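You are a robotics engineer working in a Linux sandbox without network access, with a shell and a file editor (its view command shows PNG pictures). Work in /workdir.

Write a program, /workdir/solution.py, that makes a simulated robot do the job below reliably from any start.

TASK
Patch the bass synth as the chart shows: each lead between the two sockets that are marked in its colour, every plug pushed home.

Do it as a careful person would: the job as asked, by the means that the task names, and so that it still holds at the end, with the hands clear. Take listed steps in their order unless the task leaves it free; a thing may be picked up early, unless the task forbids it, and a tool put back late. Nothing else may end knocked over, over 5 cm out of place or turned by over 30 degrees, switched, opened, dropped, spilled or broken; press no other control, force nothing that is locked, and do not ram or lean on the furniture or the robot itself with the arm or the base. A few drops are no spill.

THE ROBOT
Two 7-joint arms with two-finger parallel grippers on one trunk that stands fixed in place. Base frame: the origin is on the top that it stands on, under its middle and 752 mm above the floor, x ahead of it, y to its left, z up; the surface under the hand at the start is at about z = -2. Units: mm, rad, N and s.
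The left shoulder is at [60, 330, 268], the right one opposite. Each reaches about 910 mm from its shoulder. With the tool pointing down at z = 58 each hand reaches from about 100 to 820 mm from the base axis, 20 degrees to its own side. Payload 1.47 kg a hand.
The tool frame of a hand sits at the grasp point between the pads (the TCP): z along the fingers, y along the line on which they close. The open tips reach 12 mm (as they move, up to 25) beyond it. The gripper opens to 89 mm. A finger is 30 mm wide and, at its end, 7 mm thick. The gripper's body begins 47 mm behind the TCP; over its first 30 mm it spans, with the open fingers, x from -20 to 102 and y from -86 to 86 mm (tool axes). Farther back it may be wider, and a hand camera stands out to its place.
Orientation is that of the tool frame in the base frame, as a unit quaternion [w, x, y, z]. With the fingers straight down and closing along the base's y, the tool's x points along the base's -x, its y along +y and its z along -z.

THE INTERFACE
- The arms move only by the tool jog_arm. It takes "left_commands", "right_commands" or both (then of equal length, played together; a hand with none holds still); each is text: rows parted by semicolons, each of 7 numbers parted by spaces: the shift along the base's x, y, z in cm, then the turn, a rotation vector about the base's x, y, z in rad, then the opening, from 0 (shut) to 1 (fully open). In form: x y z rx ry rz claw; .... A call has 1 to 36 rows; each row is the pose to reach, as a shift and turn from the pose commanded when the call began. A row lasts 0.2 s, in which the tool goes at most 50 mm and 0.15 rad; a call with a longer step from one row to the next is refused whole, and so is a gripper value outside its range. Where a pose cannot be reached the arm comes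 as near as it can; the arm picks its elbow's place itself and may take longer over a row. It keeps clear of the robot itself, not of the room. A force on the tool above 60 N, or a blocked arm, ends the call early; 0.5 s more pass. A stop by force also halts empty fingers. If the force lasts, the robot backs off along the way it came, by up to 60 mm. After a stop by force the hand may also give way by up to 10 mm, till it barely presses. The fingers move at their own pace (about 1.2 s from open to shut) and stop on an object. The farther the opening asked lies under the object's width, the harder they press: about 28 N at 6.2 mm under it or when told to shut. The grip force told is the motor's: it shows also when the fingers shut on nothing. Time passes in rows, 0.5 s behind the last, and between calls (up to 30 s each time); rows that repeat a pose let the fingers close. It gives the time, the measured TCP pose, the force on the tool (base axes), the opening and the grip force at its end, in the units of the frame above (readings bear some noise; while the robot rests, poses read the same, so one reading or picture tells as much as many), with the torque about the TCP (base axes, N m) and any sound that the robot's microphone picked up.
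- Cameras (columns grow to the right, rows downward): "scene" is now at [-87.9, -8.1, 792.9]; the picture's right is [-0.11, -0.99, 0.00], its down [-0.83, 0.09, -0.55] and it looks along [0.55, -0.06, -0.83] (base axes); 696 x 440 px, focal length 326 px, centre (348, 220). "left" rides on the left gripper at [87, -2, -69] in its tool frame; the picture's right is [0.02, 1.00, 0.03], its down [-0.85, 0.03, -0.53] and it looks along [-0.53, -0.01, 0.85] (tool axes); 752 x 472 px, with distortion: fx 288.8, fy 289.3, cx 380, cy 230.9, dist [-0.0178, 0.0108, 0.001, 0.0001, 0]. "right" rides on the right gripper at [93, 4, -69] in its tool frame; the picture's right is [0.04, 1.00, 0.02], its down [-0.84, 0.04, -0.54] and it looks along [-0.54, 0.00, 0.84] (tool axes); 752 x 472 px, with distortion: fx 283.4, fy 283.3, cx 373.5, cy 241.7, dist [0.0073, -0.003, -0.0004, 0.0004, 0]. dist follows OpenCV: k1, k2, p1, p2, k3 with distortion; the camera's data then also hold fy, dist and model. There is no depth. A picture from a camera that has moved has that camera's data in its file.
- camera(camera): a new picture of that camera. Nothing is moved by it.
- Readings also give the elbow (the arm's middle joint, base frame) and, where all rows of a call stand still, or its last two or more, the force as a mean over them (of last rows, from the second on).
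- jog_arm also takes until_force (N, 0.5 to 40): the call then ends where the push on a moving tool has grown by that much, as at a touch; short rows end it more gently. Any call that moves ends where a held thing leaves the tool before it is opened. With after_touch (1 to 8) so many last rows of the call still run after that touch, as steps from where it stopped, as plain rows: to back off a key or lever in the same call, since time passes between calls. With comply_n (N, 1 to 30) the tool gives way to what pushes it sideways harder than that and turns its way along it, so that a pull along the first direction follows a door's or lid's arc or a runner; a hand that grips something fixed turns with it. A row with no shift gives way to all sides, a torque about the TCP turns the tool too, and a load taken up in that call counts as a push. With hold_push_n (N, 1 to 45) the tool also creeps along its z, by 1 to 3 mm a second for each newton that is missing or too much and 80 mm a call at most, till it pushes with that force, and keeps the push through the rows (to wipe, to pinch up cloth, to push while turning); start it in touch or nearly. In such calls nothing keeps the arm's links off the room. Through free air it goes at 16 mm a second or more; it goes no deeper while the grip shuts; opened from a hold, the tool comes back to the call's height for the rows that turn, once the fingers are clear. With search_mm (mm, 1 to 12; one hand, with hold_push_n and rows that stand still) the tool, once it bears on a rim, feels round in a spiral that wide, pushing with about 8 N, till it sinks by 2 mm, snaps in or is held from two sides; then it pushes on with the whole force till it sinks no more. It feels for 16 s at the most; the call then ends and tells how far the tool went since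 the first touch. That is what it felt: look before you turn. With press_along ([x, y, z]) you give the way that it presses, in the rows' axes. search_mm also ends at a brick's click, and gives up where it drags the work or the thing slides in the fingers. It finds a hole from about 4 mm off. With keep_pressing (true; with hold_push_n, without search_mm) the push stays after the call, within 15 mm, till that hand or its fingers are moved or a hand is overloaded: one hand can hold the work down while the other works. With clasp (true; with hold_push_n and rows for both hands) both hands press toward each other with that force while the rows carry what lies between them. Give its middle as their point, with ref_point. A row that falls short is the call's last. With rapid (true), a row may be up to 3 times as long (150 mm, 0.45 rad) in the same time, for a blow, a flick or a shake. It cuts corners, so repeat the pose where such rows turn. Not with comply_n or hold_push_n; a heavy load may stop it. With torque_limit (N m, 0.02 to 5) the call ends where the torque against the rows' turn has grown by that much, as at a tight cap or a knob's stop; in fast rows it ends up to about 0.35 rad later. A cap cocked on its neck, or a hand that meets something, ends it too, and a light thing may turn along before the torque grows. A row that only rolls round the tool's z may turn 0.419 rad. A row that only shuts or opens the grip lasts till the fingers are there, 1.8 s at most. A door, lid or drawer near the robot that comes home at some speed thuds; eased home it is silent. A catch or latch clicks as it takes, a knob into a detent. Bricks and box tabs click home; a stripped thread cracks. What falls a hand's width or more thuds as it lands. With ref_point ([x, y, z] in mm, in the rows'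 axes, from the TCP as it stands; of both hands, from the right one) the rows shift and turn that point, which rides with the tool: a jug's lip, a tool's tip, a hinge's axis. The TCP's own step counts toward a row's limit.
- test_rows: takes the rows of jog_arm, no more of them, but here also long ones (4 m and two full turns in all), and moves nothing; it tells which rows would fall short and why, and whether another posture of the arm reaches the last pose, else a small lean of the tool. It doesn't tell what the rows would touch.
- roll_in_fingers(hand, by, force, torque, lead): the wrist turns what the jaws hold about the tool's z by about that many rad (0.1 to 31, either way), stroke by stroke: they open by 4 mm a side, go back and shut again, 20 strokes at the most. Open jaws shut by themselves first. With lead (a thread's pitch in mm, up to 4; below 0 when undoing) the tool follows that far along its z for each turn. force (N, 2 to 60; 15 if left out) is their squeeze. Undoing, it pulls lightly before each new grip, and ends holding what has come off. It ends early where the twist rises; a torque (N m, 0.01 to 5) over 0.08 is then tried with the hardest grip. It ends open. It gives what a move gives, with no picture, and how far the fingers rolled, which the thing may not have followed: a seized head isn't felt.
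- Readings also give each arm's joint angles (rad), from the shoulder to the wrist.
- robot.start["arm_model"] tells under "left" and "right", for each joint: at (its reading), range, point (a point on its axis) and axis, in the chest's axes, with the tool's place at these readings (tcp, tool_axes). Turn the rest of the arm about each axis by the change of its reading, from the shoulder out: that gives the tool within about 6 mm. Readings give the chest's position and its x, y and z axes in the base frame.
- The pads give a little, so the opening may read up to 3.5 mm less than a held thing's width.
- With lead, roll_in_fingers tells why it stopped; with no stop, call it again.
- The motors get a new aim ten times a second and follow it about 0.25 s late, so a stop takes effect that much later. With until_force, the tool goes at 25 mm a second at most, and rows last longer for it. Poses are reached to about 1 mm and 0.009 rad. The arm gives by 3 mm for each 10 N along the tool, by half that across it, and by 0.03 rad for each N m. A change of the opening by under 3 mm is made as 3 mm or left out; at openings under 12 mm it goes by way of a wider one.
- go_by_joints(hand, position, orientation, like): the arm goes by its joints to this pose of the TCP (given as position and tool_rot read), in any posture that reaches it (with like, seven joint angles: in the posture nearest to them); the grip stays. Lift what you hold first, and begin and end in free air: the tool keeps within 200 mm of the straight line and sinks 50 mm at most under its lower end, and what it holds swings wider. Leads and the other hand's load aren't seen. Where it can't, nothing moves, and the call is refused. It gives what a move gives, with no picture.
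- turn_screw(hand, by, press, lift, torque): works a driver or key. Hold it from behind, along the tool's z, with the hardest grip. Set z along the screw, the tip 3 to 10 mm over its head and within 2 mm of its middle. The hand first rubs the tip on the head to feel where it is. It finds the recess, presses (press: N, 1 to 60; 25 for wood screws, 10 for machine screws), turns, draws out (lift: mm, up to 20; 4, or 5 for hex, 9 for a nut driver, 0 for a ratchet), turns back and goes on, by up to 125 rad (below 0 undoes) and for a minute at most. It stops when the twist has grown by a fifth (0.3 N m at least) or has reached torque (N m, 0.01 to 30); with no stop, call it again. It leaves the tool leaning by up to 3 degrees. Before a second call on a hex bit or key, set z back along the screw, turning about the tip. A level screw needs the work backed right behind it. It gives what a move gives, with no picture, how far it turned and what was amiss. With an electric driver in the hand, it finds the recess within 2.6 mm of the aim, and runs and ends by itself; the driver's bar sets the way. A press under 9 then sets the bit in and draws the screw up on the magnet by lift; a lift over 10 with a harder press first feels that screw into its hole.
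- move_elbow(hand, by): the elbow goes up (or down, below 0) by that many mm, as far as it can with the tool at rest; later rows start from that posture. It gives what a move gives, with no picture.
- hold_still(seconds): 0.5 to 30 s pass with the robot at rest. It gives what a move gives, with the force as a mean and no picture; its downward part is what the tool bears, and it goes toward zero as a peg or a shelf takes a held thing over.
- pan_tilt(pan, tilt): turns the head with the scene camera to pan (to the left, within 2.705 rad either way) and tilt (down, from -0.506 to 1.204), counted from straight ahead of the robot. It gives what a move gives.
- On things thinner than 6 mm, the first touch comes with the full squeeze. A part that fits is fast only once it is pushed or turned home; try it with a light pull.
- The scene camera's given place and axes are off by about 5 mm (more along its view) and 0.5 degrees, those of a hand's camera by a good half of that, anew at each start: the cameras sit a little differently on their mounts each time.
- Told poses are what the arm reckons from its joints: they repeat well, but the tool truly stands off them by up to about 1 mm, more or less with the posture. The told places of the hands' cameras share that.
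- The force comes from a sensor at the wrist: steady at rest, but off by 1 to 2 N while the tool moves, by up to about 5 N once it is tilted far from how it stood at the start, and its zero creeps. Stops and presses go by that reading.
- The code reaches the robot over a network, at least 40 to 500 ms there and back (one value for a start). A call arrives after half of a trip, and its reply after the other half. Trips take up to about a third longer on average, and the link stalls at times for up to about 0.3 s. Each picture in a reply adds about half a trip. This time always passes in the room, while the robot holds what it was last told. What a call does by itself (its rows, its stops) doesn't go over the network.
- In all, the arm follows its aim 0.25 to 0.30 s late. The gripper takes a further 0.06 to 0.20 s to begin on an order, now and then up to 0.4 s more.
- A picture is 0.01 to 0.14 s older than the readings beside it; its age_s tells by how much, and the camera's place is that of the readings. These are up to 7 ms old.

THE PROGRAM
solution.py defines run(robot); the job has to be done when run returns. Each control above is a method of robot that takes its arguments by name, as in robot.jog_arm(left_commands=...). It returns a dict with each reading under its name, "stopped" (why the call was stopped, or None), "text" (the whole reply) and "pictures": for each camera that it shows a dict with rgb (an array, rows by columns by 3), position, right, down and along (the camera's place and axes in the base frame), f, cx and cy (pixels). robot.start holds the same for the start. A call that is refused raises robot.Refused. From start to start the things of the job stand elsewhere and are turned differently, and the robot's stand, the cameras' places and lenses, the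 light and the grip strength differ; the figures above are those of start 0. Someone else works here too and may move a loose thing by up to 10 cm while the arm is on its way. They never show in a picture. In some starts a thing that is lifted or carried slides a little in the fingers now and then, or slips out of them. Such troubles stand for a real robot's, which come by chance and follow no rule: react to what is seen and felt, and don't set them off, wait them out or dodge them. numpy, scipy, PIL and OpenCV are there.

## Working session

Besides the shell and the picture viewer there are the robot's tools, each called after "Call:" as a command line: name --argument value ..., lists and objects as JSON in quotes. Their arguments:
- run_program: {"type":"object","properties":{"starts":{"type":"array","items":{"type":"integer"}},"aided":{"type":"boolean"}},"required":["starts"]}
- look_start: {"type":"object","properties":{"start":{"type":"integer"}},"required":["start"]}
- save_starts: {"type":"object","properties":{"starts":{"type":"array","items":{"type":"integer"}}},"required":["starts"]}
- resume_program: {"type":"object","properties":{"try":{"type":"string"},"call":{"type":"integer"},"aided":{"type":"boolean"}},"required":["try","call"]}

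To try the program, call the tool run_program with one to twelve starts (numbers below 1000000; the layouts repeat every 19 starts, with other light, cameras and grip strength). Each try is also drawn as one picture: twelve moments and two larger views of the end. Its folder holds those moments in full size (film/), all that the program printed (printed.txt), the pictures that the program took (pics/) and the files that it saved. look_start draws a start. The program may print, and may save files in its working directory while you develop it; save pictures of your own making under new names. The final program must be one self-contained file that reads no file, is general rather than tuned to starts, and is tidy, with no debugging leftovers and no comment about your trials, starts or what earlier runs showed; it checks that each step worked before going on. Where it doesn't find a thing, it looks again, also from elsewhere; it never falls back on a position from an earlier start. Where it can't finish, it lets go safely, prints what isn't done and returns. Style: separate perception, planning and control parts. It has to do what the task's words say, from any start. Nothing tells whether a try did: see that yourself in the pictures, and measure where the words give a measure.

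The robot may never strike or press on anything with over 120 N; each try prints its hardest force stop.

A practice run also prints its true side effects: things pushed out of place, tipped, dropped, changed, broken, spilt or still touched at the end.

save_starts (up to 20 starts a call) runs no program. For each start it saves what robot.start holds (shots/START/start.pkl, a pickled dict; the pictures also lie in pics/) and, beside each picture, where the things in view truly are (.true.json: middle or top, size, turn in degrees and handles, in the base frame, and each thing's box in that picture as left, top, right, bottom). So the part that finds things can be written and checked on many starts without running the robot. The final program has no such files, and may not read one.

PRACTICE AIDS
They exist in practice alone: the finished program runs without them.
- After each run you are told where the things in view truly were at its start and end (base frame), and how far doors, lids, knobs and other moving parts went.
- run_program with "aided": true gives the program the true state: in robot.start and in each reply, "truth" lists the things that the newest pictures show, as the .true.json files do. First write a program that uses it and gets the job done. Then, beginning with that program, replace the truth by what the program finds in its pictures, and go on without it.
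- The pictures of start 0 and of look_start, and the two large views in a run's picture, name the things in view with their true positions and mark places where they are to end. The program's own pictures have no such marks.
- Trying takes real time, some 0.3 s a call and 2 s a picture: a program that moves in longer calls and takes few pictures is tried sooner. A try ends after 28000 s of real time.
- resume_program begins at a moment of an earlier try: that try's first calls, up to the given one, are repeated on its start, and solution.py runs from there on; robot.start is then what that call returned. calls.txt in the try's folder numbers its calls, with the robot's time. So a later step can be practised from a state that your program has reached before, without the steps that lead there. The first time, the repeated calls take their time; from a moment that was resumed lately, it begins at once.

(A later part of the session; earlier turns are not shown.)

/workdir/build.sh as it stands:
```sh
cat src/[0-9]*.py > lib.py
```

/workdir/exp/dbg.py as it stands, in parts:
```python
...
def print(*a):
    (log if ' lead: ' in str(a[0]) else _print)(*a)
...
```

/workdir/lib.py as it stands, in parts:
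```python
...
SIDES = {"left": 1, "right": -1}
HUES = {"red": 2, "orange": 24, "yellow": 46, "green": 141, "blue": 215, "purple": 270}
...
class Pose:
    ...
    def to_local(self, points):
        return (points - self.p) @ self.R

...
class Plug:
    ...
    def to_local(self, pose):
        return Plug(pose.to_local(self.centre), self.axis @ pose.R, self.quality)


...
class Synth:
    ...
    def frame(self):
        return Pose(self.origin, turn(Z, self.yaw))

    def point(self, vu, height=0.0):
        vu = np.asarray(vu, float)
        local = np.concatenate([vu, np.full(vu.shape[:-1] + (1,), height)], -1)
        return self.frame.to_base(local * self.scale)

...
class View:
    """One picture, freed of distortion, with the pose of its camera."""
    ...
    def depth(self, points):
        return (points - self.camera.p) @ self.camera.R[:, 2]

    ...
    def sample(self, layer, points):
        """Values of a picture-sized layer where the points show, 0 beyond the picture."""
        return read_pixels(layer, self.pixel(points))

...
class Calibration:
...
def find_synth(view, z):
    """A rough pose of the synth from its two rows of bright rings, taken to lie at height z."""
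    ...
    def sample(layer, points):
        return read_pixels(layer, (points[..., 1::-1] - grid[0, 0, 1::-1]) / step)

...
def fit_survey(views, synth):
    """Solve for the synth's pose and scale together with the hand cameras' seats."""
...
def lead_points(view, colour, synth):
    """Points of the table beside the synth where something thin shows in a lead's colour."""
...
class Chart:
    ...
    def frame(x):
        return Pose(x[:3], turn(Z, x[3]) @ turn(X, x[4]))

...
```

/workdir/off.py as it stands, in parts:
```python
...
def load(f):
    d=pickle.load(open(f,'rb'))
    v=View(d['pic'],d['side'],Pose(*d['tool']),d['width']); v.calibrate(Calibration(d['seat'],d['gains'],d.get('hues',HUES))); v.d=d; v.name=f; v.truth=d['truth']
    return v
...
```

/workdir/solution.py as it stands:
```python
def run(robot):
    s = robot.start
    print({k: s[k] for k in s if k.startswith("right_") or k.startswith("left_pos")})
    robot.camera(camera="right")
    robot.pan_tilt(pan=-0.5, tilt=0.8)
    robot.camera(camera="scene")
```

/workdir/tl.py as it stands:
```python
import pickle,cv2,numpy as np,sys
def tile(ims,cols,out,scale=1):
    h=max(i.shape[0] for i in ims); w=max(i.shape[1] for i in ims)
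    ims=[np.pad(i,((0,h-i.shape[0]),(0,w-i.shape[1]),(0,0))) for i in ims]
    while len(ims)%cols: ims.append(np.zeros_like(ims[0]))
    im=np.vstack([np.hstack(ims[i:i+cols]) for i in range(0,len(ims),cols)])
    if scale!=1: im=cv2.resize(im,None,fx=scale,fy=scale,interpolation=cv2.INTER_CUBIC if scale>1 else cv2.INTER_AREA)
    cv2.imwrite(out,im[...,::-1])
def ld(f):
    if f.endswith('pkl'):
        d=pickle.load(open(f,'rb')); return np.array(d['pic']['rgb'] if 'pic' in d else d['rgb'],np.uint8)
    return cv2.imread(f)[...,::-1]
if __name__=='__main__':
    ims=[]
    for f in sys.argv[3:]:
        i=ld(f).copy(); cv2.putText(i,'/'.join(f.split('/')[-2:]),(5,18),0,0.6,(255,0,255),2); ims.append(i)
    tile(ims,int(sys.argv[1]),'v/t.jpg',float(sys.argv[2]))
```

```bash
cd /workdir && sed -n 140,281p src/20_kin.py; cat src/10_view.py
```

```text
        least = np.minimum(corner_distance(outside, local[..., 2] + 5),
                           corner_distance(cheeks, local[..., 2] - scale * CHEEK_RISE))
        plugs = SOCKET_VU[[SOCKETS.index(name) for name in self.filled]]
        for places, radius, height in ((KNOB_VU, KNOB_RADIUS + 3, KNOB_HEIGHT + 3),
                                       (plugs, BARREL_RADIUS, BARREL + SLEEVE)):
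            if len(places):
                level = cKDTree(places * scale).query(local[..., :2])[0] - radius * scale
                least = np.minimum(least, corner_distance(level, local[..., 2] - height * scale))
        if self.chart is not None:
            least = np.minimum(least, self.chart.distance(points) - 5 - 7 * ramp(points[..., 2], 80, 200))
        return least

    def room(self, pose, socket=None):
        """The clearance of a hand that works down among the things, on the plug in that socket if one is named."""
        points = pose.to_base(HAND_SURFACE)
        others = replace(self, filled=self.filled - {socket})
        return min(others.distance(points).min(), points[:, 2].min() - self.table + 5)

    def headroom(self, points):
        """Distance from all that a hand in passing keeps clear of, arching cords included."""
        least = np.minimum(self.distance(points), points[..., 2] - self.table - 30)
        for socket in self.filled:
            least = np.minimum(least, norm(points - self.synth.upright(socket, 0).centre) - self.scale * CORD / 2)
        return least

    def clear_of_cords(self, pose, direction=Z):
        """The first pose along the direction from which the hand can pass freely."""
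        lifts = np.outer(np.arange(0, 300, 10), direction)
        clear = self.headroom(pose.to_base(HAND_OUTLINE) + lifts[:, None]).min(1) > 10
        return pose.shifted(lifts[clear.argmax() if clear.any() else -1])


@dataclass
class Course:
    """Poses that an arm can pass through in a row, with its postures at the two ends."""
    poses: list
    first: np.ndarray
    last: np.ndarray
    cost: float
    detail: object


class Planner:
    """Finds postures and ways for one arm."""

    def __init__(self, side, kinematics, world):
        self.sign, self.kinematics, self.world = SIDES[side], kinematics, world
        self.other_arm = None

    def arm_clearance(self, q):
        """The clearance of the arm, and that of its shoulder's housing, which may come close to the chart."""
        links = self.kinematics.links(q)
        distance = np.minimum(self.world.distance(links), links[..., 2] - self.world.table)
        distance = np.minimum(distance, self.other_arm.distance(links) - 20)
        distance -= Kinematics.LINK_RADII
        return distance[:, :-4].min(1), distance[:, -4:].min(1)

    def courses(self, options):
        """All ways for the arm to follow the options, each (poses, cost, detail) with as many poses."""
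        chart = self.world.chart
        rolls = (0, -0.6, -1.1, -2.6) if chart and chart.distance(self.kinematics.points[0]) < 135 else (0,)
        seeded = [(option, seed) for option in options for seed in self.kinematics.seeds(option[0][-1], rolls)]
        if not seeded:
            return []
        q, postures, works = np.array([seed for _, seed in seeded]), [], True
        for k in reversed(range(len(options[0][0]))):
            poses = [option[0][k] for option, _ in seeded]
            q, reached = self.kinematics.solve(poses, q, 10 if postures else 40, relax=not postures)
            works = works & reached & (abs(q - postures[-1]).max(1) < 1.2 if postures else True)
            postures.append(q)
        clearance, housing = np.min([self.arm_clearance(q) for q in postures], 0)
        effort = self.kinematics.strain(np.array(postures)).max(0)
        effort += 1.5 * ramp(clearance, 45, 5) + np.interp(housing, [-20, 0, 11, 22], [8, 3.6, 0.6, 0])
        found, known = [], set()
        for k in np.flatnonzero(works & (clearance > 5)):
            poses, cost, detail = seeded[k][0]
            key = (id(poses), *np.round(postures[0][k] / 0.4))
            if key not in known:
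                known.add(key)
                found.append(Course(poses, postures[-1][k], postures[0][k], cost + effort[k], detail))
        return found

    def risk(self, postures, tether):
        """What speaks against going straight through the postures; a tether (point, length) limits the way."""
        world = self.world
        q = np.concatenate([np.linspace(a, b, 4 + int(joint_distance(a, b) / 0.18))
                            for a, b in zip(postures, postures[1:])])
        p, R, _, _ = self.kinematics.forward(q)
        hand = HAND_OUTLINE @ R.transpose(0, 2, 1) + p[:, None]
        clearance, housing = self.arm_clearance(q)
        solids = [clearance, world.distance(hand), hand[..., 2] - world.table, self.other_arm.distance(hand)]
        if any(shortfall(room, 8) > 2 for room in solids):
            return np.inf
        risk = sum(shortfall(room, 25) for room in solids) / 8
        risk += shortfall(housing, 8) / 3 + shortfall(world.headroom(hand), 15) / 8
        if world.hanging is not None:
            risk += shortfall(norm((hand - world.hanging)[..., :2]), 70) / 5
        if tether is not None:
            winding = norm(rotvec(R[1:] @ R[:-1].transpose(0, 2, 1))).sum()
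            risk += shortfall(tether[1] - norm(p - tether[0]), 0) / 8 + 5 * max(winding - 2.8, 0)
        return risk

    def detours(self, start, end, count):
        """Ways from one posture to another with that many stops: over the straight way, or off it at random."""
        if not count:
            return [[start, end]]
        between = np.linspace(start, end, 5)[[[2], [1, 3], [0, 2, 4]][count - 1]]
        p, R, _, _ = self.kinematics.forward(between)
        line = np.linspace(*self.kinematics.forward(np.array([start, end]))[0], 5)[[[2], [1, 3], [0, 2, 4]][count - 1]]
        choices = [self.kinematics.solve(list(map(Pose, places + lift * Z, R)), between, 16)[0]
                   for lift in (0, 40, 90, 160) for places in (line, p)]
        aside = np.random.default_rng(count).normal(0, 0.4, (12, 1, 7))
        choices += list(np.clip(between + aside, self.kinematics.low + 0.2, self.kinematics.high - 0.2))
        return [[start, *stops, end] for stops in choices if stops[:, 3].min() > 0.5]

    @staticmethod
    def effort(course, way, tether):
        """The cost of a course with the way to it; a hand tied by a cord must not go a long way round."""
        return course.cost + (0.8 if tether else 0.3) * sum(map(joint_distance, way, way[1:]))

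    def best_way(self, start, courses, tether):
        """The best of the courses for an arm in that posture, and the postures that lead to it."""
        courses = sorted(courses, key=lambda course: self.effort(course, [start, course.first], tether))
        best, least = (None, []), np.inf
        for count, course in itertools.product(range(4), courses[:10]):
            if self.effort(course, [start, course.first], tether) + 0.4 * count < least:
                for way in self.detours(start, course.first, count):
                    cost = self.effort(course, way, tether) + 0.4 * count
                    if cost < least and (cost := cost + self.risk(way, tether)) < least:
                        best, least = (course, way), cost
        return best

    def viewpoints(self, target, distances, facings, tilts):
        """Poses that put the target amid the free part of the picture; earlier choices are preferred."""
        options = []
        for choice in itertools.product(enumerate(distances), enumerate(facings), enumerate(tilts)):
            ranks, (distance, facing, tilt) = zip(*choice)
            R = attitude(facing, tilt)
            pose = Pose(target - R @ [90 - 0.29 * distance, 0, 0.956 * distance - 69], R)
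            if self.world.headroom(pose.to_base(HAND_OUTLINE)).min() > 15:
                options.append(([pose], 0.5 * sum(ranks), None))
        return self.courses(options)


# ---------------------------------------------------------------- perception

class View:
    """One picture, freed of distortion, with the pose of its camera."""

    def __init__(self, picture, side=None, tool=None, opening=FULL_OPENING):
        self.focal = np.array([picture["f"], picture.get("fy", picture["f"])], float)
        self.middle = np.array([picture["cx"], picture["cy"]], float)
        self.rgb = np.ascontiguousarray(picture["rgb"], np.uint8)
        if "dist" in picture:
            lens = np.array([[self.focal[0], 0, self.middle[0]], [0, self.focal[1], self.middle[1]], [0, 0, 1]])
            maps = cv2.initUndistortRectifyMap(lens, np.array(picture["dist"], float), None, lens,
                                               self.rgb.shape[1::-1], cv2.CV_32FC1)
            self.rgb = cv2.remap(self.rgb, *maps, cv2.INTER_CUBIC, borderMode=cv2.BORDER_REPLICATE)
        axes = np.array([picture["right"], picture["down"], picture["along"]], float).T
        self.told = Pose(np.array(picture["position"], float), Rotation.from_matrix(axes).as_matrix())
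        self.side, self.tool = side, tool
        self.calibrate(Calibration())
        self.open = self._past_hand(opening)

    def calibrate(self, calibration):
        self.camera = calibration.correct(self.told)
        self.gains, self.hues = calibration.gains.astype(np.float32), calibration.hues
        self.hue, self.saturation, value = cv2.split(cv2.cvtColor(self.rgb * self.gains, cv2.COLOR_RGB2HSV))
        self.chroma = self.saturation * value
        self.white = value - self.chroma

    def _past_hand(self, opening):
        """1 where the camera's own hand is not in the way."""
        mask = np.ones(self.rgb.shape[:2], np.float32)
        if self.tool is not None:
            for block in hand_parts(opening)[:11]:
                corners = self.tool.to_base(block.reshape(-1, 3))
                corners = corners[self.depth(corners) > 5]
                if len(corners) > 2:
                    cv2.fillConvexPoly(mask, cv2.convexHull(self.pixel(corners).round().astype(np.int32)), 0)
        return cv2.erode(mask, np.ones((11, 11), np.uint8), borderValue=0)

    def overlook(self, points):
        """Leave out the part of the picture that a convex thing with these points fills."""
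        pixels = self.pixel(points[self.depth(points) > 20])
        if len(pixels) > 2:
            cv2.fillConvexPoly(self.open, cv2.convexHull(pixels.round().astype(np.int32)), 0)

    def depth(self, points):
        return (points - self.camera.p) @ self.camera.R[:, 2]

    def pixel(self, points, camera=None):
        local = (camera or self.camera).to_local(points)
        return local[..., :2] / np.maximum(local[..., 2:], 1e-3) * self.focal + self.middle

    def ray(self, pixels):
        flat = (np.asarray(pixels, float) - self.middle) / self.focal
        return unit(np.concatenate([flat, np.ones(flat.shape[:-1] + (1,))], -1) @ self.camera.R.T)

    def at_height(self, pixels, z):
        ray = self.ray(pixels)
        return self.camera.p + ray * ((z - self.camera.p[2]) / np.minimum(ray[..., 2], -1e-3))[..., None]

    def sample(self, layer, points):
        """Values of a picture-sized layer where the points show, 0 beyond the picture."""
        return read_pixels(layer, self.pixel(points))

    def hue_match(self, colour):
        """1 where the hue is nearer to this lead's than to its neighbours' on the colour wheel."""
        gaps = [wrap(hue - self.hues[colour]) for name, hue in self.hues.items() if name != colour]
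        above = min(min(g for g in gaps if g > 0) / 2, 26)
        below = min(min(-g for g in gaps if g < 0) / 2, 26)
        off = wrap(self.hue - self.hues[colour])
        return ramp(np.minimum(above - off, off + below), -2, 2)

    def cover(self, colour):
        """How much of each pixel something of a lead's colour fills."""
        tint = (self.chroma * self.hue_match(colour) * ramp(self.saturation, 0.15, 0.35)).astype(np.float32)
        window = np.ones((5, 5), np.uint8)
        vivid = ramp(cv2.dilate(self.saturation * (tint > 25), window), 0.42, 0.55)
        full = np.maximum(cv2.dilate(tint, window), 0.8 * cv2.dilate(tint, np.ones((15, 15), np.uint8)))
        return vivid * ramp(tint / np.maximum(full, 40), 0.15, 0.75)

    def any_lead(self):
        return np.max([self.cover(colour) for colour in HUES], 0)


@dataclass
class Calibration:
    """A camera's true seat against the told one (in its own axes), and how it shows colours."""
    seat: np.ndarray = field(default_factory=lambda: np.zeros(6))
    gains: np.ndarray = field(default_factory=lambda: np.ones(3))
    hues: dict = field(default_factory=HUES.copy)

    def correct(self, told):
        twist = Rotation.from_rotvec(np.radians(self.seat[3:])).as_matrix()
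        return Pose(told.to_base(self.seat[:3]), told.R @ twist)


def read_pixels(layer, pixels):
    return ndimage.map_coordinates(layer, [pixels[..., 1], pixels[..., 0]], order=1, output=np.float32)


def level_grid(centre, half, step):
    """A square of level points around the centre, indexed by x and then y."""
    ticks = np.arange(-half, half + step / 2, step)
    return centre + ticks[:, None, None] * X + ticks[None, :, None] * Y


def peaks(layer, least, spacing):
    """Indices of the local maxima, the strongest first."""
    found = np.argwhere((layer >= ndimage.maximum_filter(layer, 5)) & (layer > least))
    kept = np.zeros((0, 2), int)
    for index in found[np.argsort(-layer[tuple(found.T)])][:2000]:
        if not len(kept) or norm(kept - index).min() > spacing:
            kept = np.vstack([kept, index])
    return kept


def triangulate(views, pixels):
    """The point nearest to the rays through one pixel of each view."""
    across = [np.eye(3) - np.outer(ray, ray) for ray in (v.ray(px) for v, px in zip(views, pixels))]
    return np.linalg.solve(sum(across), sum(m @ v.camera.p for m, v in zip(across, views)))


def climb(score, start, steps, rounds=7):
    """The parameters near `start` with the highest score, and that score; `score` takes many at once."""
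    moves = np.array(list(itertools.product(*[(0, -1, 1) if step else (0,) for step in steps]))) * steps
    best, top = np.array(start, float), None
    for _ in range(3 * rounds):
        scores = score(best + moves)
        best, top = best + moves[scores.argmax()], scores.max()
        if scores.argmax() == 0:
            moves, rounds = moves * 0.6, rounds - 1
            if not rounds:
                break
    return best, top
```

```bash
cd /workdir && cp lib.py solution.py && cat t42.py && cat src/13_plugs.py && ls shots | tr '\n' ' ' && cat mkworlds.py && cat sim.py
```

```text
"""Check of clean runs from their pictures: re-fit the synth, re-read the chart, measure the gaps in the last pictures."""
import os; os.environ['OMP_NUM_THREADS']=os.environ['OPENBLAS_NUM_THREADS']='1'; os.environ['NOBUILD']='1'
from off import *
def pic(f):
    j=json.load(open(f[:-3]+'json')); j['rgb']=cv2.imread(f)[...,::-1]
    return View(j,f.split('_')[-1][:-4])
ims=[]
for d in sys.argv[1:]:
    fs=sorted((f for f in glob.glob(d+'/pics/*.png') if 'scene' not in f and '/000_' not in f),key=lambda f:int(os.path.basename(f).split('_')[0]))
    first=[pic(f) for f in fs[:12]]; vs=[pic(f) for f in fs[-6:]]
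    synth,cal=fit_survey(first[2:],next(filter(None,(find_synth(v,62) for v in first[2:]))))
    for v in vs+first: v.calibrate(cal[v.side])
    chart=read_chart(first[:3]); end,m=PanelPrint(first[2:],synth).locate(vs,synth)
    w=World(synth.origin[2]-62*synth.scale,end,chart); out=[]
    for c in ('purple','yellow'):
        H=Handling(w,None,c)
        for s in chart.patch[c]:
            g=np.array([H.gap_under(v,s,0.75) for v in vs]); out.append(f'{c[0]}{s} {g[np.isfinite(g)].round(1).tolist()} bare{sum(shows_bare(v,end,s) for v in vs)}')
    print(d[-4:],'moved %.1f'%norm(end.origin-synth.origin),*out)
    v=max(vs,key=lambda v:v.camera.p[0]-0.3*v.camera.p[1]); im=crop(v.rgb,v.pixel(end.origin+25*Z),140,1.4)[70:-70].copy()
    ch=crop(first[0].rgb,first[0].pixel(chart.frame.p),196,1)[130:-120]
    cv2.putText(im,d[-4:],(5,20),0,.7,(255,255,0),2); ims.append(np.vstack([ch,im]))
while len(ims)%5: ims.append(0*ims[0])
cv2.imwrite('v/t.jpg',np.vstack([np.hstack(ims[i:i+5]) for i in range(0,len(ims),5)])[...,::-1])


# Points of a plug's coloured outline from the middle of its barrel: along, across, the edge's taper there, and the
# weights for a free plug and for a gripped one, whose sides are mirrored in the pads.
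PLUG_SIDES = np.array([(t, s * r, *rest) for s in (1, -1) for t, r, *rest in (
    (11, 7, 0, 1, 0), (6, 7, 0, 1, 0), (0, 7, 0, 1, 0), (-5, 7, 0, 1, 0), (-10, 7, 0, 1, 0), (-14.3, 6.15, 1, 1, 0),
    (-15.1, 5.35, 2, 1, 2), (-18.5, 4.15, 0, 0.8, 0.5), (-21, 3.8, 0, 0.8, 0.5), (-24, 3.35, 0, 0.8, 0.5),
    (-25.9, 2.7, 9, 0, 2))])
PLUG_END = np.array([(14, s * r, *rest) for s in (1, -1) for r, *rest in ((5.5, 1.3, 0), (4, 1.3, 1), (1.5, 1.3, 2))])


def outline_match(view, layer, centres, axes, scale, reach, gripped):
    """From 0 to 1: how well the layer has edges along the outlines of plugs so placed."""
    centres, axes = centres[:, None], axes[:, None]
    sight = unit(centres + scale * BARREL / 2 * axes - view.camera.p)
    slant = (sight * axes).sum(-1, keepdims=True)
    across, ahead = unit(np.cross(axes, sight)), unit(axes - slant * sight)
    t, r, taper, *side_weights = PLUG_SIDES.T[..., None]
    sides, side_normals = t * axes + r * across, unit(np.sign(r) * across - taper * ahead)
    t, r, *end_weights = PLUG_END.T[..., None]
    bulge = -np.sign(slant) * unit(sight - slant * axes) * np.sqrt(BARREL_RADIUS ** 2 - r ** 2)
    points = centres + scale * np.concatenate([sides, t * axes + r * across + bulge], 1)
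    reach = reach * np.maximum(1, 1.15 * view.depth(centres) / view.focal[0])[..., None]
    normals = reach * np.concatenate([side_normals, np.sign(t) * ahead], 1)
    contrast = view.sample(layer, points - normals) - view.sample(layer, points + normals)
    end_on = ramp(abs(slant).ravel(), 0.85, 1)
    return np.average(contrast, 1, np.r_[side_weights[gripped], end_weights[gripped]].ravel()) * (1 - 0.4 * end_on)


def slanting(yaw, rise):
    return heading(yaw) * np.cos(np.radians(rise)) + Z * np.sin(np.radians(rise))


def square_to(axis):
    """Two directions square to the axis and to each other."""
    return np.linalg.svd(axis[None])[2][1:]


class PlugFinder:
    """Finds plugs of one colour by fitting their outline to one or more pictures.

    A placing is a plug's centre and axis in one row.
    """

    def __init__(self, views, colour, world, gripped=False):
        self.views, self.colour, self.world, self.gripped = views, colour, world, gripped
        self.radius = BARREL_RADIUS * world.scale
        self.layers = [cv2.GaussianBlur(view.cover(colour), (0, 0), 0.8) for view in views]

    def lying(self):
        """The plugs that lie about, the clearest first."""
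        plugs = []
        for view in self.views:
            for pixel in self._thick_spots(view):
                if all(norm(view.pixel(plug.centre) - pixel) > 16 * view.focal[0] / view.depth(plug.centre)
                       for plug in plugs):
                    plug = self._settle(self._along_ray(view, pixel))
                    if plug.quality > 0.6 and self.world.distance(plug.centre) > 0.6 * self.radius:
                        plugs.append(plug)
        for plug in plugs:
            plug.quality -= 0.15 * (self._seen(plug.centre[None]).sum() < 2)
        plugs.sort(key=lambda plug: -plug.quality)
        return [plug for k, plug in enumerate(plugs) if all(norm(plug.centre - p.centre) > 11 for p in plugs[:k])]

    def again(self, plug):
        """A lying plug seen from nearer by."""
        axes = [turn(Z, yaw) @ plug.axis for yaw in range(-24, 25, 8)]
        plug = self._best(level_grid(plug.centre, 8, 2).reshape(-1, 3), axes)
        return self._polish(plug, [X, Y], [0.06 * np.cross(Z, plug.axis)])

    def hanging(self, around):
        """A plug that hangs on its cord near that point."""
        points = (level_grid(around, 100, 2.5)[..., None, :] + np.arange(-70, 71, 2.5)[:, None] * Z).reshape(-1, 3)
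        for view in self.views:
            size = view.sample(self._thickness(view), points) * view.depth(points) / view.focal[0] / self.radius
            points = points[(0.6 < size) & (size < 1.6)]
        axes = [-Z] + [slanting(yaw, -76) for yaw in range(0, 360, 60)]
        plug = self._best(np.vstack([around, points[::1 + len(points) // 3000]]), axes)
        return self._polish(plug, np.eye(3), 0.08 * square_to(plug.axis))

    def shifted(self, plug, directions, spans):
        """A plug that can only have shifted along the directions, by up to the spans."""
        shifts = np.array(list(itertools.product(*[np.arange(-span, span + 0.1) for span in spans])))
        return self._polish(self._best(plug.centre + shifts @ directions, [plug.axis]), 0.4 * np.array(directions))

    def ranged(self, plug):
        """A plug close before the camera; its size in the picture tells how far away it is."""
        sight = unit(plug.centre - self.views[0].camera.p)
        across = unit(np.cross(plug.axis, sight))
        plug = self.shifted(plug, [plug.axis, across], [12, 3])
        fits = [self._polish(Plug(plug.centre + farther * sight, plug.axis), [0.5 * plug.axis, 0.3 * across, sight])
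                for farther in range(-12, 13, 4)]
        return max(fits, key=lambda fit: self._sharp_score(np.r_[fit.centre, fit.axis][None]))

    def _seen(self, points):
        return np.array([(view.sample(view.open, points) > 0.5) & ~self.world.synth.hides(points, view.camera.p)
                         for view in self.views])

    def _score(self, placings, reach):
        centres, axes = placings[:, :3], unit(placings[:, 3:])
        seen = self._seen(centres)
        matches = [outline_match(view, layer, centres, axes, self.world.scale, reach, self.gripped)
                   for view, layer in zip(self.views, self.layers)]
        afloat = centres[:, 2] > self.world.floor(centres) + self.radius + 5
        return (matches * seen).sum(0) / np.maximum(seen.sum(0), 1 + afloat * (len(self.views) > 1))

    def _sharp_score(self, placings):
        return self._score(placings, 1.9) + self._score(placings, 0.7)

    def _best(self, centres, axes, slides=(0,)):
        placings = np.concatenate([np.c_[centres + slide * axis, np.tile(axis, (len(centres), 1))]
                                   for axis in axes for slide in slides])
        scores = [self._score(part, 2.6) for part in np.array_split(placings, 1 + len(placings) // 2000)]
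        return Plug(*np.split(placings[np.concatenate(scores).argmax()], 2))

    def _polish(self, plug, shifts, swings=np.zeros((0, 3))):
        """The best fit that steps of the centre and of the axis along the given vectors lead to."""
        start, steps = np.r_[plug.centre, plug.axis], block_diag(shifts, swings)
        counts, _ = climb(lambda x: self._sharp_score(start + x @ steps), np.zeros(len(steps)), np.ones(len(steps)), 5)
        best = start + counts @ steps
        return Plug(best[:3], unit(best[3:]), self._score(best[None], 1.9)[0])

    def _settle(self, plug):
        """The best fit near this plug; it is taken to lie flat unless another placing fits clearly better."""
        if self._seen(plug.centre[None]).sum() > 1:
            plug = self._polish(plug, np.diag([1.5, 1.5, 2.5]), 0.14 * square_to(plug.axis))
        flat = Plug(np.r_[plug.centre[:2], self.world.floor(plug.centre) + self.radius], heading(azimuth(plug.axis)))
        flat = self._polish(flat, [2 * X, 2 * Y], [0.1 * np.cross(Z, flat.axis)])
        return flat if flat.quality > plug.quality - 0.04 or plug.centre[2] < flat.centre[2] + 3 else plug

    def _thickness(self, view):
        mask = (view.cover(self.colour) * view.open > 0.5).astype(np.uint8)
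        return cv2.GaussianBlur(cv2.distanceTransform(mask, cv2.DIST_L2, cv2.DIST_MASK_PRECISE), (0, 0), 1)

    def _thick_spots(self, view):
        """Pixels where the colour is too wide for a cord."""
        thickness, spots = self._thickness(view), []
        for row, col in peaks(thickness[20:-20, 20:-20], 2.5, 10) + 20:
            point = view.at_height([col, row], self.world.table + self.radius)
            size = thickness[row, col] * view.depth(point) / view.focal[0] / self.radius
            if 0.62 < size < 2 and self.world.synth.outside(point) < 560 and point[0] > 120:
                spots.append((-view.chroma[row, col], col, row))
        return [np.array(spot[1:]) for spot in sorted(spots)[:14]]

    def _along_ray(self, view, pixel):
        """The best of many placings along the ray through a pixel."""
        levels = self.world.table + self.radius + np.arange(0, 140, CASE_HEIGHT * self.world.scale / 16)
        centres = np.array([view.at_height(pixel, z) for z in levels])
        filled = np.array([other.sample(layer, centres) > 0.5 for other, layer in zip(self.views, self.layers)])
        likely = (filled | ~self._seen(centres)).all(0) & (self.world.distance(centres) > 0)
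        likely[0] = True
        axes = [slanting(yaw, rise) for yaw in range(0, 360, 15) for rise in (0, 30, -30, -65)]
        return self._best(centres[likely], axes, (-7, -3.5, 0, 3.5, 7))


def shows_bare(view, synth, socket):
    """Whether the socket's mouth shows, which a plug that is home would hide."""
    points = synth.socket(socket) + 2.5 * heading(np.arange(0, 360, 45)) + 2 * Z
    return view.sample(view.open, points).min() > 0.5 and view.sample(view.any_lead(), points).mean() < 0.3


def finger_room(views, plug):
    """The opening with which the fingers come down on the least cord beside a lying plug, and how much that is."""
    across = heading(azimuth(plug.axis) + 90)
    leads, choices = [view.any_lead() for view in views], []
    for opening, drawback in ((28, 0), (22, 0.02), (36, 0.03), (44, 0.06)):
        sides = np.outer([1, -1], opening / 2 + np.arange(-1, 10)).reshape(-1, 1, 1)
        points = plug.centre - 3 * Z + sides * across + np.arange(-16, 15, 2)[:, None] * plug.axis
        covered = np.min([view.sample(layer, points) for view, layer in zip(views, leads)], 0)
        choices.append((drawback + covered.mean(), opening))
    return min(choices)[::-1]
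0 1 10 1007 1008 1009 1010 1011 1012 1013 1014 1015 1016 1017 1018 1019 1020 1021 1022 1023 1024 1025 1026 1027 1028 1029 1030 1031 1032 1033 1034 1035 1036 1037 1038 1039 1040 1041 1042 1043 1044 1045 1046 1047 1048 1049 1050 1051 1052 1053 1054 1055 1056 1057 1058 1059 1060 1061 1062 1063 11 12 13 14 15 16 17 18 19 2 3 391 396 4 5 6 7 8 9 from off import *
import re
D={}
for d in sorted(glob.glob('runs/01[1-7]_*')):
    k=int(d.split('start')[1])%19
    fs=[f for f in sorted(glob.glob(d+'/v*.pkl')) if 'view_' not in f]
    if not fs: continue
    x=pickle.load(open(fs[0],'rb'))
    if not x['chart']: continue
    D[k]={n:x[n] for n in ('table','synth','chart')}; D[k]['filled']=set()
for k in D:
    P={}
    for cam in ('scene','left','right'):
        for c,p,t in true_plugs(json.load(open(f'shots/{k}/pics/000_{cam}.true.json'))['things']):
            if all(norm(p.centre-o[0])>3 for o in P.get(c,[])): P.setdefault(c,[]).append((p.centre,p.axis))

    D[k]['plugs']=P
    class V: d=D[k]
    w=world_of(V); a=both_arms(Fake(k),w)
    print(k,w.synth.origin.round(),'%.0f %.2f'%(w.synth.yaw,w.scale),{c[0]:len(v) for c,v in P.items()},'chart-shoulder',[round(float(w.chart.distance(x.kinematics.points[0]))) for x in a])
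    for x in a:
      if w.chart.distance(x.kinematics.points[0])<150:
        for q2 in (-0.6,0,0.6):
            q=np.array([[q1,q2,0,2,0,1,0] for q1 in np.arange(-1,2.6,.25)])
            L=x.kinematics.links(q); print('    ',x.side,q2,(w.chart.distance(L)-12-Kinematics.LINK_RADII)[:,-4:].min(1).round())
pickle.dump(D,open('v/worlds.pkl','wb'))
"""Kinematic dry run of the whole job with true positions in place of perception."""
import os; os.environ['OMP_NUM_THREADS']=os.environ['OPENBLAS_NUM_THREADS']='1'
from off import *
import lib, traceback, resource
D=pickle.load(open('v/worlds.pkl','rb')); W=worlds()
VERB=os.environ.get('V')
def jac(K,q):
    p,R,pts,ax=K.forward(q[None]); return p[0],R[0],np.concatenate([np.cross(ax[0],p[0]-pts[0])/300,ax[0]],1).T
class Sim:
    class Refused(Exception): pass
    def __init__(s,k,world):
        s.start=start_of(k); s.w=world; s.notes={}; s.calls=0; s.time=0
        chest=Pose(np.array(s.start["chest position"]),np.eye(3))
        s.K={a:Kinematics(s.start['arm_model'][a],chest) for a in SIDES}
        s.q={a:np.array(s.start[a+'_joint angles']) for a in SIDES}; s.aim={a:s.pose(a) for a in SIDES}; s.width={a:89. for a in SIDES}; s.tag=''
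    def pose(s,a): p,R,_=jac(s.K[a],s.q[a]); return Pose(p,R)
    def reply(s,text=''):
        r=dict(text=text,stopped=None); s.calls+=1; s.time+=1
        for a in SIDES:
            P=s.pose(a); x,y,z,w=Rotation.from_matrix(P.R).as_quat()
            r.update({a+'_position':P.p,a+'_tool_rot':[w,x,y,z],a+'_joint angles':s.q[a].copy(),a+'_force':[0,0,0],a+'_moment':[0,0,0],a+'_gripper_width':s.width[a]})
        if VERB: print('  ',s.tag,s.who(4),*[f'{a[0]} {r[a+"_position"].round()} {s.q[a]}' for a in s.moved],text)
        return r
    def who(s,n=1):
        return '<'.join([f.name for f in traceback.extract_stack()[::-1] if f.filename.endswith('lib.py') and f.name not in (('jog','move','ease','_call','<genexpr>')+(('glide','swing','travel') if n==1 else ()))][:n])
    def note(s,key,v,lim):
        if v<lim and v<s.notes.get((s.tag,key),(1e9,))[0]: s.notes[s.tag,key]=(v,s.who())
    def check(s,moved):
        L={a:s.K[a].links(s.q[a][None])[0] for a in SIDES}; P={a:s.pose(a) for a in SIDES}; r=Kinematics.LINK_RADII
        H={a:P[a].to_base(HAND_OUTLINE) for a in SIDES}; R=np.r_[r,np.zeros(len(HAND_OUTLINE[::3]))]
        A,B=(np.r_[L[a],H[a][::3]] for a in SIDES)
        s.note('arms',(norm(A[:,None]-B)-R[:,None]-R).min(),10)
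        for a in moved:
            d=s.w.chart.distance(L[a])-12-r; s.note('housing',d[-4:].min(),float(os.environ.get('H',-6)))
            s.note('link',(s.w.distance(L[a])-r)[:-4].min(),0)
            h=P[a].to_base(HAND_SURFACE[::5]); s.note('hand',min(replace(s.w,filled=set()).distance(h).min(),h[:,2].min()-s.w.table+6),0)
            if s.who() in('park','dangle','hand_over','find_loose_plug','watch','catch','inspect'): s.note('cords',replace(s.w,table=-99).headroom(h).min(),-15)
            arm=s.arms[a]
            if arm.held:
                if a in s.prev: s.wind[a]+=np.degrees(rotvec(P[a].R@s.prev[a].T))[2]
                s.prev[a]=P[a].R
                teth=s.w.tether(s.lead.empty_sockets()[0]) if s.lead.empty_sockets() else None; tied=arm.other.held or teth
                if not tied: s.wind[a]=0
                s.note('wind',-abs(s.wind[a]),-130)
                if arm.other.held: s.note('taut',CORD*s.w.scale+60-norm(P['left'].p-P['right'].p),0)
                elif tied: s.note('tether',0.9*CORD*s.w.scale-norm(P[a].p-teth[0]),-10)
            else: s.prev.pop(a,0); s.wind[a]=0
    def jog_arm(s,until_force=None,**k):
        rows={a:np.array([[float(x) for x in r.split()] for r in k[a+'_commands'].split(';')]) for a in SIDES if a+'_commands' in k}
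        base=dict(s.aim); text=''; s.moved=list(rows)
        for i in range(len(rows[s.moved[0]])):
            for a in rows:
                r=rows[a][i]; g=Pose(base[a].p+10*r[:3],Rotation.from_rotvec(r[3:6]).as_matrix()@base[a].R); q=s.q[a]; K=s.K[a]
                s.time+=max(.2,norm(g.p-s.aim[a].p)/25*bool(until_force))/len(rows)
                for _ in range(12):
                    p,R,J=jac(K,q); e=np.r_[(g.p-p)/300,rotvec(g.R@R.T)]
                    if norm(e)<3e-4: break
                    st=J.T@np.linalg.solve(J@J.T+1e-3*np.eye(6),e); free=~((q+st>K.high-.03)|(q+st<K.low+.03))
                    if not free.all(): J=J*free; st=J.T@np.linalg.solve(J@J.T+1e-2*np.eye(6),e)
                    q=np.clip(q+st/max(1,abs(st).max()/.2),K.low+.03,K.high-.03)
                s.q[a]=q; s.aim[a]=g; s.width[a]=max(r[6]*89,14*s.w.scale)
                if norm(e)>.02: text='out of reach'; s.note('reach',-norm(e)*300,0)
            if i%2==0 or i==len(rows[a])-1: s.check(rows)
            if text:
                s.aim={a:s.pose(a) for a in SIDES}; break
        return s.reply(text)
    def go_by_joints(s,hand,position,orientation,like):
        w,x,y,z=orientation; g=Pose(np.array(position),Rotation.from_quat([x,y,z,w]).as_matrix()); q=np.array(like); s.moved=[hand]
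        for _ in range(8):
            p,R,J=jac(s.K[hand],q); q=q+J.T@np.linalg.solve(J@J.T+1e-3*np.eye(6),np.r_[(g.p-p)/300,rotvec(g.R@R.T)])
        s.time+=abs(q-s.q[hand]).max()
        for x in np.linspace(s.q[hand],q,2+int(abs(q-s.q[hand]).max()/.15)): s.q[hand]=x; s.check([hand])
        s.aim[hand]=s.pose(hand); return s.reply()
class Finder:
    def __init__(s,*a,**k): pass
    def lying(s): return list(S.plugs[S.lead.colour])
    def again(s,p): return p
    def hanging(s,spot):
        if not hasattr(S,'hang') or norm(S.hang[0]-spot)>0: S.hang=(spot,Plug(spot+rng.normal(0,[9,9,12])+[6,0,3],unit(rng.normal(0,[.05,.05,0])-Z),.9))
        return S.hang[1]
    def ranged(s,p): return replace(p,quality=.9)
    def shifted(s,p,*a): return replace(p,quality=.9)
class NoView:
    camera=Pose(np.zeros(3),np.eye(3))
lib.PlugFinder=Finder; lib.finger_room=lambda v,p:(28,0.); Arm.look=lambda s:NoView
Handling.follow_synth=lambda s,*v:True; lib.shows_bare=lambda *a:False
def push_home(s,arm,socket,facing):
    arm.move(hand_on(s.world.synth.upright(socket,0),arm.planner.push_seat(arm.q,socket,facing),facing)); s.world.home.add(socket)
Handling.push_home=push_home; Handling.gap_under=lambda s,v,k:0.
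def feel(s,arm,t):
    arm.move(t)
    if rng.random()<FAIL: raise Setback('(forced)')
Handling.feel_for_hole=feel
Handling.sink=staticmethod(lambda arm,m,h:arm.move(arm.pose.shifted((h-arm.pose.p[2])*Z)))
_watch=Handling.watch
def watch(s,*a):
    if rng.random()<FAIL: raise Setback('(forced)')
    return _watch(s,*a)
Handling.watch=watch
Arm.press=lambda s,h,f,st:s.move(s.pose.shifted((max(h-s.pose.p[2],-10))*Z))
_let=Handling.let_go
def let_go(s,arm):
    if S.who()=='set_down':
        p=arm.held.to_base(arm.pose); S.plugs[s.colour]=[Plug(np.r_[p.centre[:2],s.world.table+7*s.world.scale],heading(azimuth(p.axis)+rng.normal(0,8)),.95)]; S.note('setdown',-1,0)
    _let(s,arm)
Handling.let_go=let_go
FAIL=float(os.environ.get('F',0))
def trial(n):
    global S,rng
    k=n%19; rng=np.random.default_rng(n); w=replace(W[k],filled=set(),home=set(),loose={}); P=dict(D[k]['plugs'])
    P['purple']=[(o+np.mean([x[0] for x in P['orange']],0)-np.mean([x[0] for x in P['blue']],0),a) for o,a in P['orange']]
    T=turn(Z,rng.normal(0,4)*(n>18)); sh=rng.normal(0,[12,20,0])*(n>18); o=w.synth.origin
    w.synth=Synth(o+sh,azimuth(T@heading(w.synth.yaw)),w.scale)
    S=Sim(k,w); S.prev={}; S.wind={a:0 for a in SIDES}
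    S.plugs={c:[Plug(np.r_[(o+sh+T@(p-o))[:2],w.table+7*w.scale],heading(azimuth(T@a)+rng.normal(0,8)*(n>18)),rng.uniform(.85,.97)) for p,a in v] for c,v in P.items()}
    w.loose={c:np.array([p.centre-t*p.axis for p in v for t in range(-30,190,10)]) for c,v in S.plugs.items()}
    arms=both_arms(S,w); S.arms={a.side:a for a in arms}; out=[]
    lib.print=lambda x:out.append(x.replace(' lead: ',':')+'@'+[f.name for f in traceback.extract_tb(sys.exc_info()[2]) if f.name!='travel'][-1]) if 'forced' not in x else None
    leads=[Lead(arms,w,None,c) for c in patching_order(w.chart.patch)]; S.lead=leads[0]
    t=time.time()
    for a in sorted(arms,key=lambda a:-a.sign*a.pose.p[1]): a.park()
    for S.lead in leads:
        S.tag=S.lead.colour[0]; S.lead.patch()
    S.tag='end'; inspect(arms,w,leads)
    for a in arms: a.park()
    print(n,'OK' if all(l.done for l in leads) else 'FAILED',f'{S.calls}c {S.time:.0f}s cpu{time.time()-t:.0f} {resource.getrusage(0).ru_maxrss//1024}MB',*[f'{t}:{key}={v:.0f}@{who}' for (t,key),(v,who) in S.notes.items()],*[f'[{x}]x{out.count(x)}' for x in dict.fromkeys(out)],flush=True)
if __name__=='__main__':
    for n in map(int,sys.argv[1:]): trial(n)
```

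```bash
cd /workdir && cat off.py && cat > t44.py <<'EOF'
"""Where the survey puts each loose lead, from a run's first pictures; caches the calibrated views."""
import os; os.environ['OMP_NUM_THREADS']=os.environ['OPENBLAS_NUM_THREADS']='1'; os.environ['NOBUILD']='1'
from off import *
def pic(f):
    j=json.load(open(f[:-3]+'json')); j['rgb']=cv2.imread(f)[...,::-1]
    return View(j,f.split('_')[-1][:-4])
def survey(d):
    fs=sorted((f for f in glob.glob(d+'/pics/*.png') if 'scene' not in f and '/000_' not in f),key=lambda f:int(os.path.basename(f).split('_')[0]))
    first=[pic(f) for f in fs[2:12]]
    synth,cal=fit_survey(first,next(filter(None,(find_synth(v,62) for v in first))))
    return first,synth,cal
COL={'red':(255,0,0),'orange':(255,128,0),'yellow':(255,255,0),'green':(0,255,0),'blue':(0,80,255),'purple':(200,0,255)}
if __name__=='__main__':
  for d in sys.argv[1:]:
    vs,synth,cal=survey(d); out=[]
    pl=np.stack(np.meshgrid(np.arange(-500,400,4.),np.arange(750,-750,-4.),indexing='ij'),-1)[::-1]
    g=synth.point(pl,-62)
    sh=np.array([np.stack([np.where((v.sample(v.open,g)>.5)&(v.depth(g)>10)&(v.sample(v.rgb.max(2),g)>45),v.sample(v.rgb[...,k],g),np.nan) for k in range(3)],-1) for v in vs])
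    im=np.nan_to_num(np.nanmedian(sh,0)*.8).astype(np.uint8)
    for c in HUES:
        P=np.concatenate([lead_points(v,c,synth) for v in vs]); L=synth.frame.to_local(P)/synth.scale
        out.append(f'{c[0]} {(L[:,1]>0).sum()}/{(L[:,1]<0).sum()}')
        for v,u,_ in L: im[int((396-v)/4),int((750-u)/4)]=COL[c]
    cv2.putText(im,d.split('start')[1],(5,20),0,.7,(255,255,255),2)
    for v in (0,100,200): cv2.line(im,(180,int((396-v)/4)),(195,int((396-v)/4)),(255,255,255))
    for u in (-600,-500,-400,400,500,600): cv2.line(im,(int((750-u)/4),170),(int((750-u)/4),180),(255,255,255))
    cv2.imwrite('v/m_%s.png'%os.path.basename(d),im[...,::-1])
    print(d[5:],int(d.split('start')[1])%19,synth.origin.round(),'%.0f'%synth.yaw,*out,*[[round(cal[s].hues[c]) for c in ('red','orange','yellow')] for s in SIDES],flush=True)
EOF
nproc; ls -d runs/026_* runs/027_* | xargs -P 4 -n 5 python3 -W ignore t44.py | sort; python3 - <<'EOF'
import cv2,glob,numpy as np
ims=[cv2.imread(f) for f in sorted(glob.glob('/workdir/v/m_02[67]*.png'),key=lambda f:f[-8:])]
cv2.imwrite('/workdir/v/t.jpg',np.vstack([np.hstack(ims[i:i+4]) for i in range(0,20,4)]))
EOF
```

```text
import pickle,glob,sys,time,subprocess
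import os
if not os.environ.get('NOBUILD'): subprocess.run('sh build.sh',shell=True)
from lib import *
from tl import tile
np.set_printoptions(suppress=True, precision=1, linewidth=200)
def load(f):
    d=pickle.load(open(f,'rb'))
    v=View(d['pic'],d['side'],Pose(*d['tool']),d['width']); v.calibrate(Calibration(d['seat'],d['gains'],d.get('hues',HUES))); v.d=d; v.name=f; v.truth=d['truth']
    return v
def world_of(v):
    d=v.d
    w=World(d['table'],d['synth'] and Synth(*d['synth']),d['chart'] and Chart(Pose(*d['chart'][:2]),*d['chart'][2:]),set(d['filled']))
    return w
def start_of(k): return pickle.load(open(f'shots/{k}/start.pkl','rb'))
class Fake:
    class Refused(Exception): pass
    def __init__(s,k): s.start=start_of(k)
import json
def true_plugs(truth,scale=None):
    out=[]
    for t in truth or []:
        if 'plug' in t['name']:
            s=scale or t['size'][2]/70
            a=heading(t['yaw']-90.) if t.get('tilt',0)>80 else -Z
            out.append((t['name'].split()[0],Plug(np.array(t['centre'])-9*s*a,a),t.get('tilt',0)))
    return out
def start_truth(k): return json.load(open(f'shots/{k}/pics/000_scene.true.json'))['things']
def run_views(d,pat='*'):
    fs=sorted(glob.glob(f'{d}/v*.pkl')); cal={}; w=None
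    for f in fs:
        if 'view_' in f: continue
        x=pickle.load(open(f,'rb'))
        cal.setdefault(x['side'],Calibration(x['seat'],x['gains']))
        if w is None: w=world_of(load(f))
        if len(cal)==2: break
    vs=[load(f) for f in sorted(glob.glob(f'{d}/v{pat}.pkl'))]
    vs=[v for v in vs if v.side in cal]
    for v in vs: v.calibrate(cal[v.side])
    return vs,w
def draw(v,plugs,s=1,col=(255,0,255),im=None):
    im=v.rgb.copy() if im is None else im
    for p in plugs:
        n=unit(np.cross(p.axis,p.centre-v.camera.p))
        P=p.centre+s*np.array([t*p.axis+l*n for t,l in ((14,0),(44,0),(14,0),(14,7),(-14,7),(-26,0),(-14,-7),(14,-7),(14,0))])
        cv2.polylines(im,[(v.pixel(P)*16).round().astype(np.int32)],False,col,1,cv2.LINE_AA,4)
    return im
def crop(im,px,r=40,z=3):
    x,y=np.round(px).astype(int); im=np.pad(im,((r,r),(r,r),(0,0))); x=np.clip(x,0,im.shape[1]-2*r); y=np.clip(y,0,im.shape[0]-2*r)
    return cv2.resize(im[y:y+2*r,x:x+2*r],None,fx=z,fy=z,interpolation=cv2.INTER_CUBIC)
def grey(l): return np.repeat((np.clip(l,0,1)*255).astype(np.uint8)[...,None],3,2)
def worlds():
    import os
    if os.path.exists('v/worlds.pkl'): D=pickle.load(open('v/worlds.pkl','rb'))
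    else:
        D={}
        for d in sorted(glob.glob('runs/01[12]_*')):
            f=sorted(glob.glob(d+'/v*_run.pkl'))
            if f:
                x=pickle.load(open(f[0],'rb')); D[int(d.split('start')[1])]={k:x[k] for k in ('table','synth','chart','filled')}
        pickle.dump(D,open('v/worlds.pkl','wb'))
    class V: pass
    out={}
    for k in sorted(D):
        v=V(); v.d=D[k]; out[k]=world_of(v)
    return out
def fake_arms(k,w):
    arms=both_arms(Fake(k),w)
    for a in arms:
        pose=Pose(np.array([320.,480*a.sign,340]),attitude(0,0))
        q,ok=a.kinematics.solve([pose]*6,np.array(a.kinematics.seeds(pose,(0,))))
        a.q,a.pose=q[ok][0],pose
    return arms
2
026_start3003 1 [527.  34.  52.] -10 r 0/626 o 1428/320 y 0/2086 g 0/1693 b 396/0 p 742/0 [4, 27, 48] [-1, 22, 43]
026_start3008 6 [475. 122.  58.] 20 r 0/686 o 2548/1162 y 0/1468 g 0/1741 b 1039/0 p 0/0 [6, 28, 45] [3, 23, 44]
026_start3009 7 [ 548. -131.   64.] -4 r 0/1048 o 1353/541 y 0/1535 g 0/1925 b 658/0 p 515/0 [-5, 24, 45] [-1, 23, 45]
026_start3010 8 [490. 147.  58.] -8 r 0/469 o 1565/292 y 0/1020 g 0/1138 b 1050/0 p 210/0 [4, 24, 45] [2, 22, 43]
026_start3011 9 [550. -17.  57.] -9 r 0/1428 o 1441/333 y 0/1826 g 0/1550 b 147/0 p 557/0 [6, 27, 45] [6, 26, 48]
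026_start3013 11 [ 474. -167.   51.] -10 r 0/1096 o 818/73 y 0/1306 g 0/1736 b 979/0 p 548/0 [1, 24, 45] [2, 21, 45]
026_start3014 12 [562.   4.  59.] -6 r 0/814 o 1497/882 y 0/1537 g 0/1074 b 113/0 p 149/0 [0, 29, 45] [1, 25, 45]
026_start3015 13 [539.  -1.  57.] 21 r 0/578 o 1616/131 y 0/2356 g 0/464 b 1164/0 p 308/0 [2, 23, 44] [3, 23, 45]
026_start3019 17 [568.  14.  61.] 8 r 0/550 o 2380/1844 y 0/1756 g 0/1837 b 834/0 p 291/0 [5, 29, 47] [5, 28, 48]
026_start3020 18 [519.  88.  59.] 8 r 0/1562 o 2117/1817 y 0/1318 g 0/1469 b 484/0 p 845/0 [2, 26, 44] [1, 25, 44]
027_start3002 0 [529. -67.  60.] -2 r 0/1035 o 2031/505 y 0/1386 g 0/1126 b 1353/0 p 956/0 [2, 25, 45] [8, 27, 47]
027_start3004 2 [579.  59.  54.] 4 r 0/1522 o 755/51 y 0/1344 g 0/1389 b 390/0 p 593/0 [2, 25, 45] [1, 22, 44]
027_start3005 3 [549. -23.  61.] 0 r 0/1905 o 1177/714 y 0/2267 g 0/1679 b 518/0 p 635/0 [9, 28, 49] [8, 26, 49]
027_start3006 4 [504.  87.  58.] -5 r 1/1329 o 2563/888 y 9/1151 g 0/1358 b 1667/0 p 761/0 [2, 29, 45] [5, 25, 45]
027_start3007 5 [550. -30.  64.] 2 r 2/1624 o 2807/1156 y 0/1450 g 0/1430 b 496/0 p 1640/0 [5, 28, 47] [6, 29, 48]
027_start3012 10 [538.   2.  55.] 11 r 0/977 o 2135/2219 y 0/1809 g 0/2163 b 1693/0 p 958/0 [5, 28, 48] [2, 24, 46]
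027_start3016 14 [534.  72.  59.] -6 r 0/1047 o 1629/89 y 0/2456 g 0/2012 b 476/0 p 851/0 [6, 24, 46] [2, 22, 45]
027_start3017 15 [557.   0.  52.] 4 r 0/1859 o 1556/111 y 0/2417 g 0/2052 b 616/0 p 1115/0 [6, 27, 48] [8, 25, 47]
027_start3018 16 [ 531. -149.   49.] -5 r 0/1295 o 1326/59 y 0/1802 g 0/1494 b 688/0 p 146/0 [2, 25, 47] [7, 26, 49]
027_start3034 13 [539.  -1.  57.] 21 r 1/592 o 1636/219 y 0/2384 g 0/472 b 1517/0 p 354/0 [1, 23, 44] [2, 23, 46]
```

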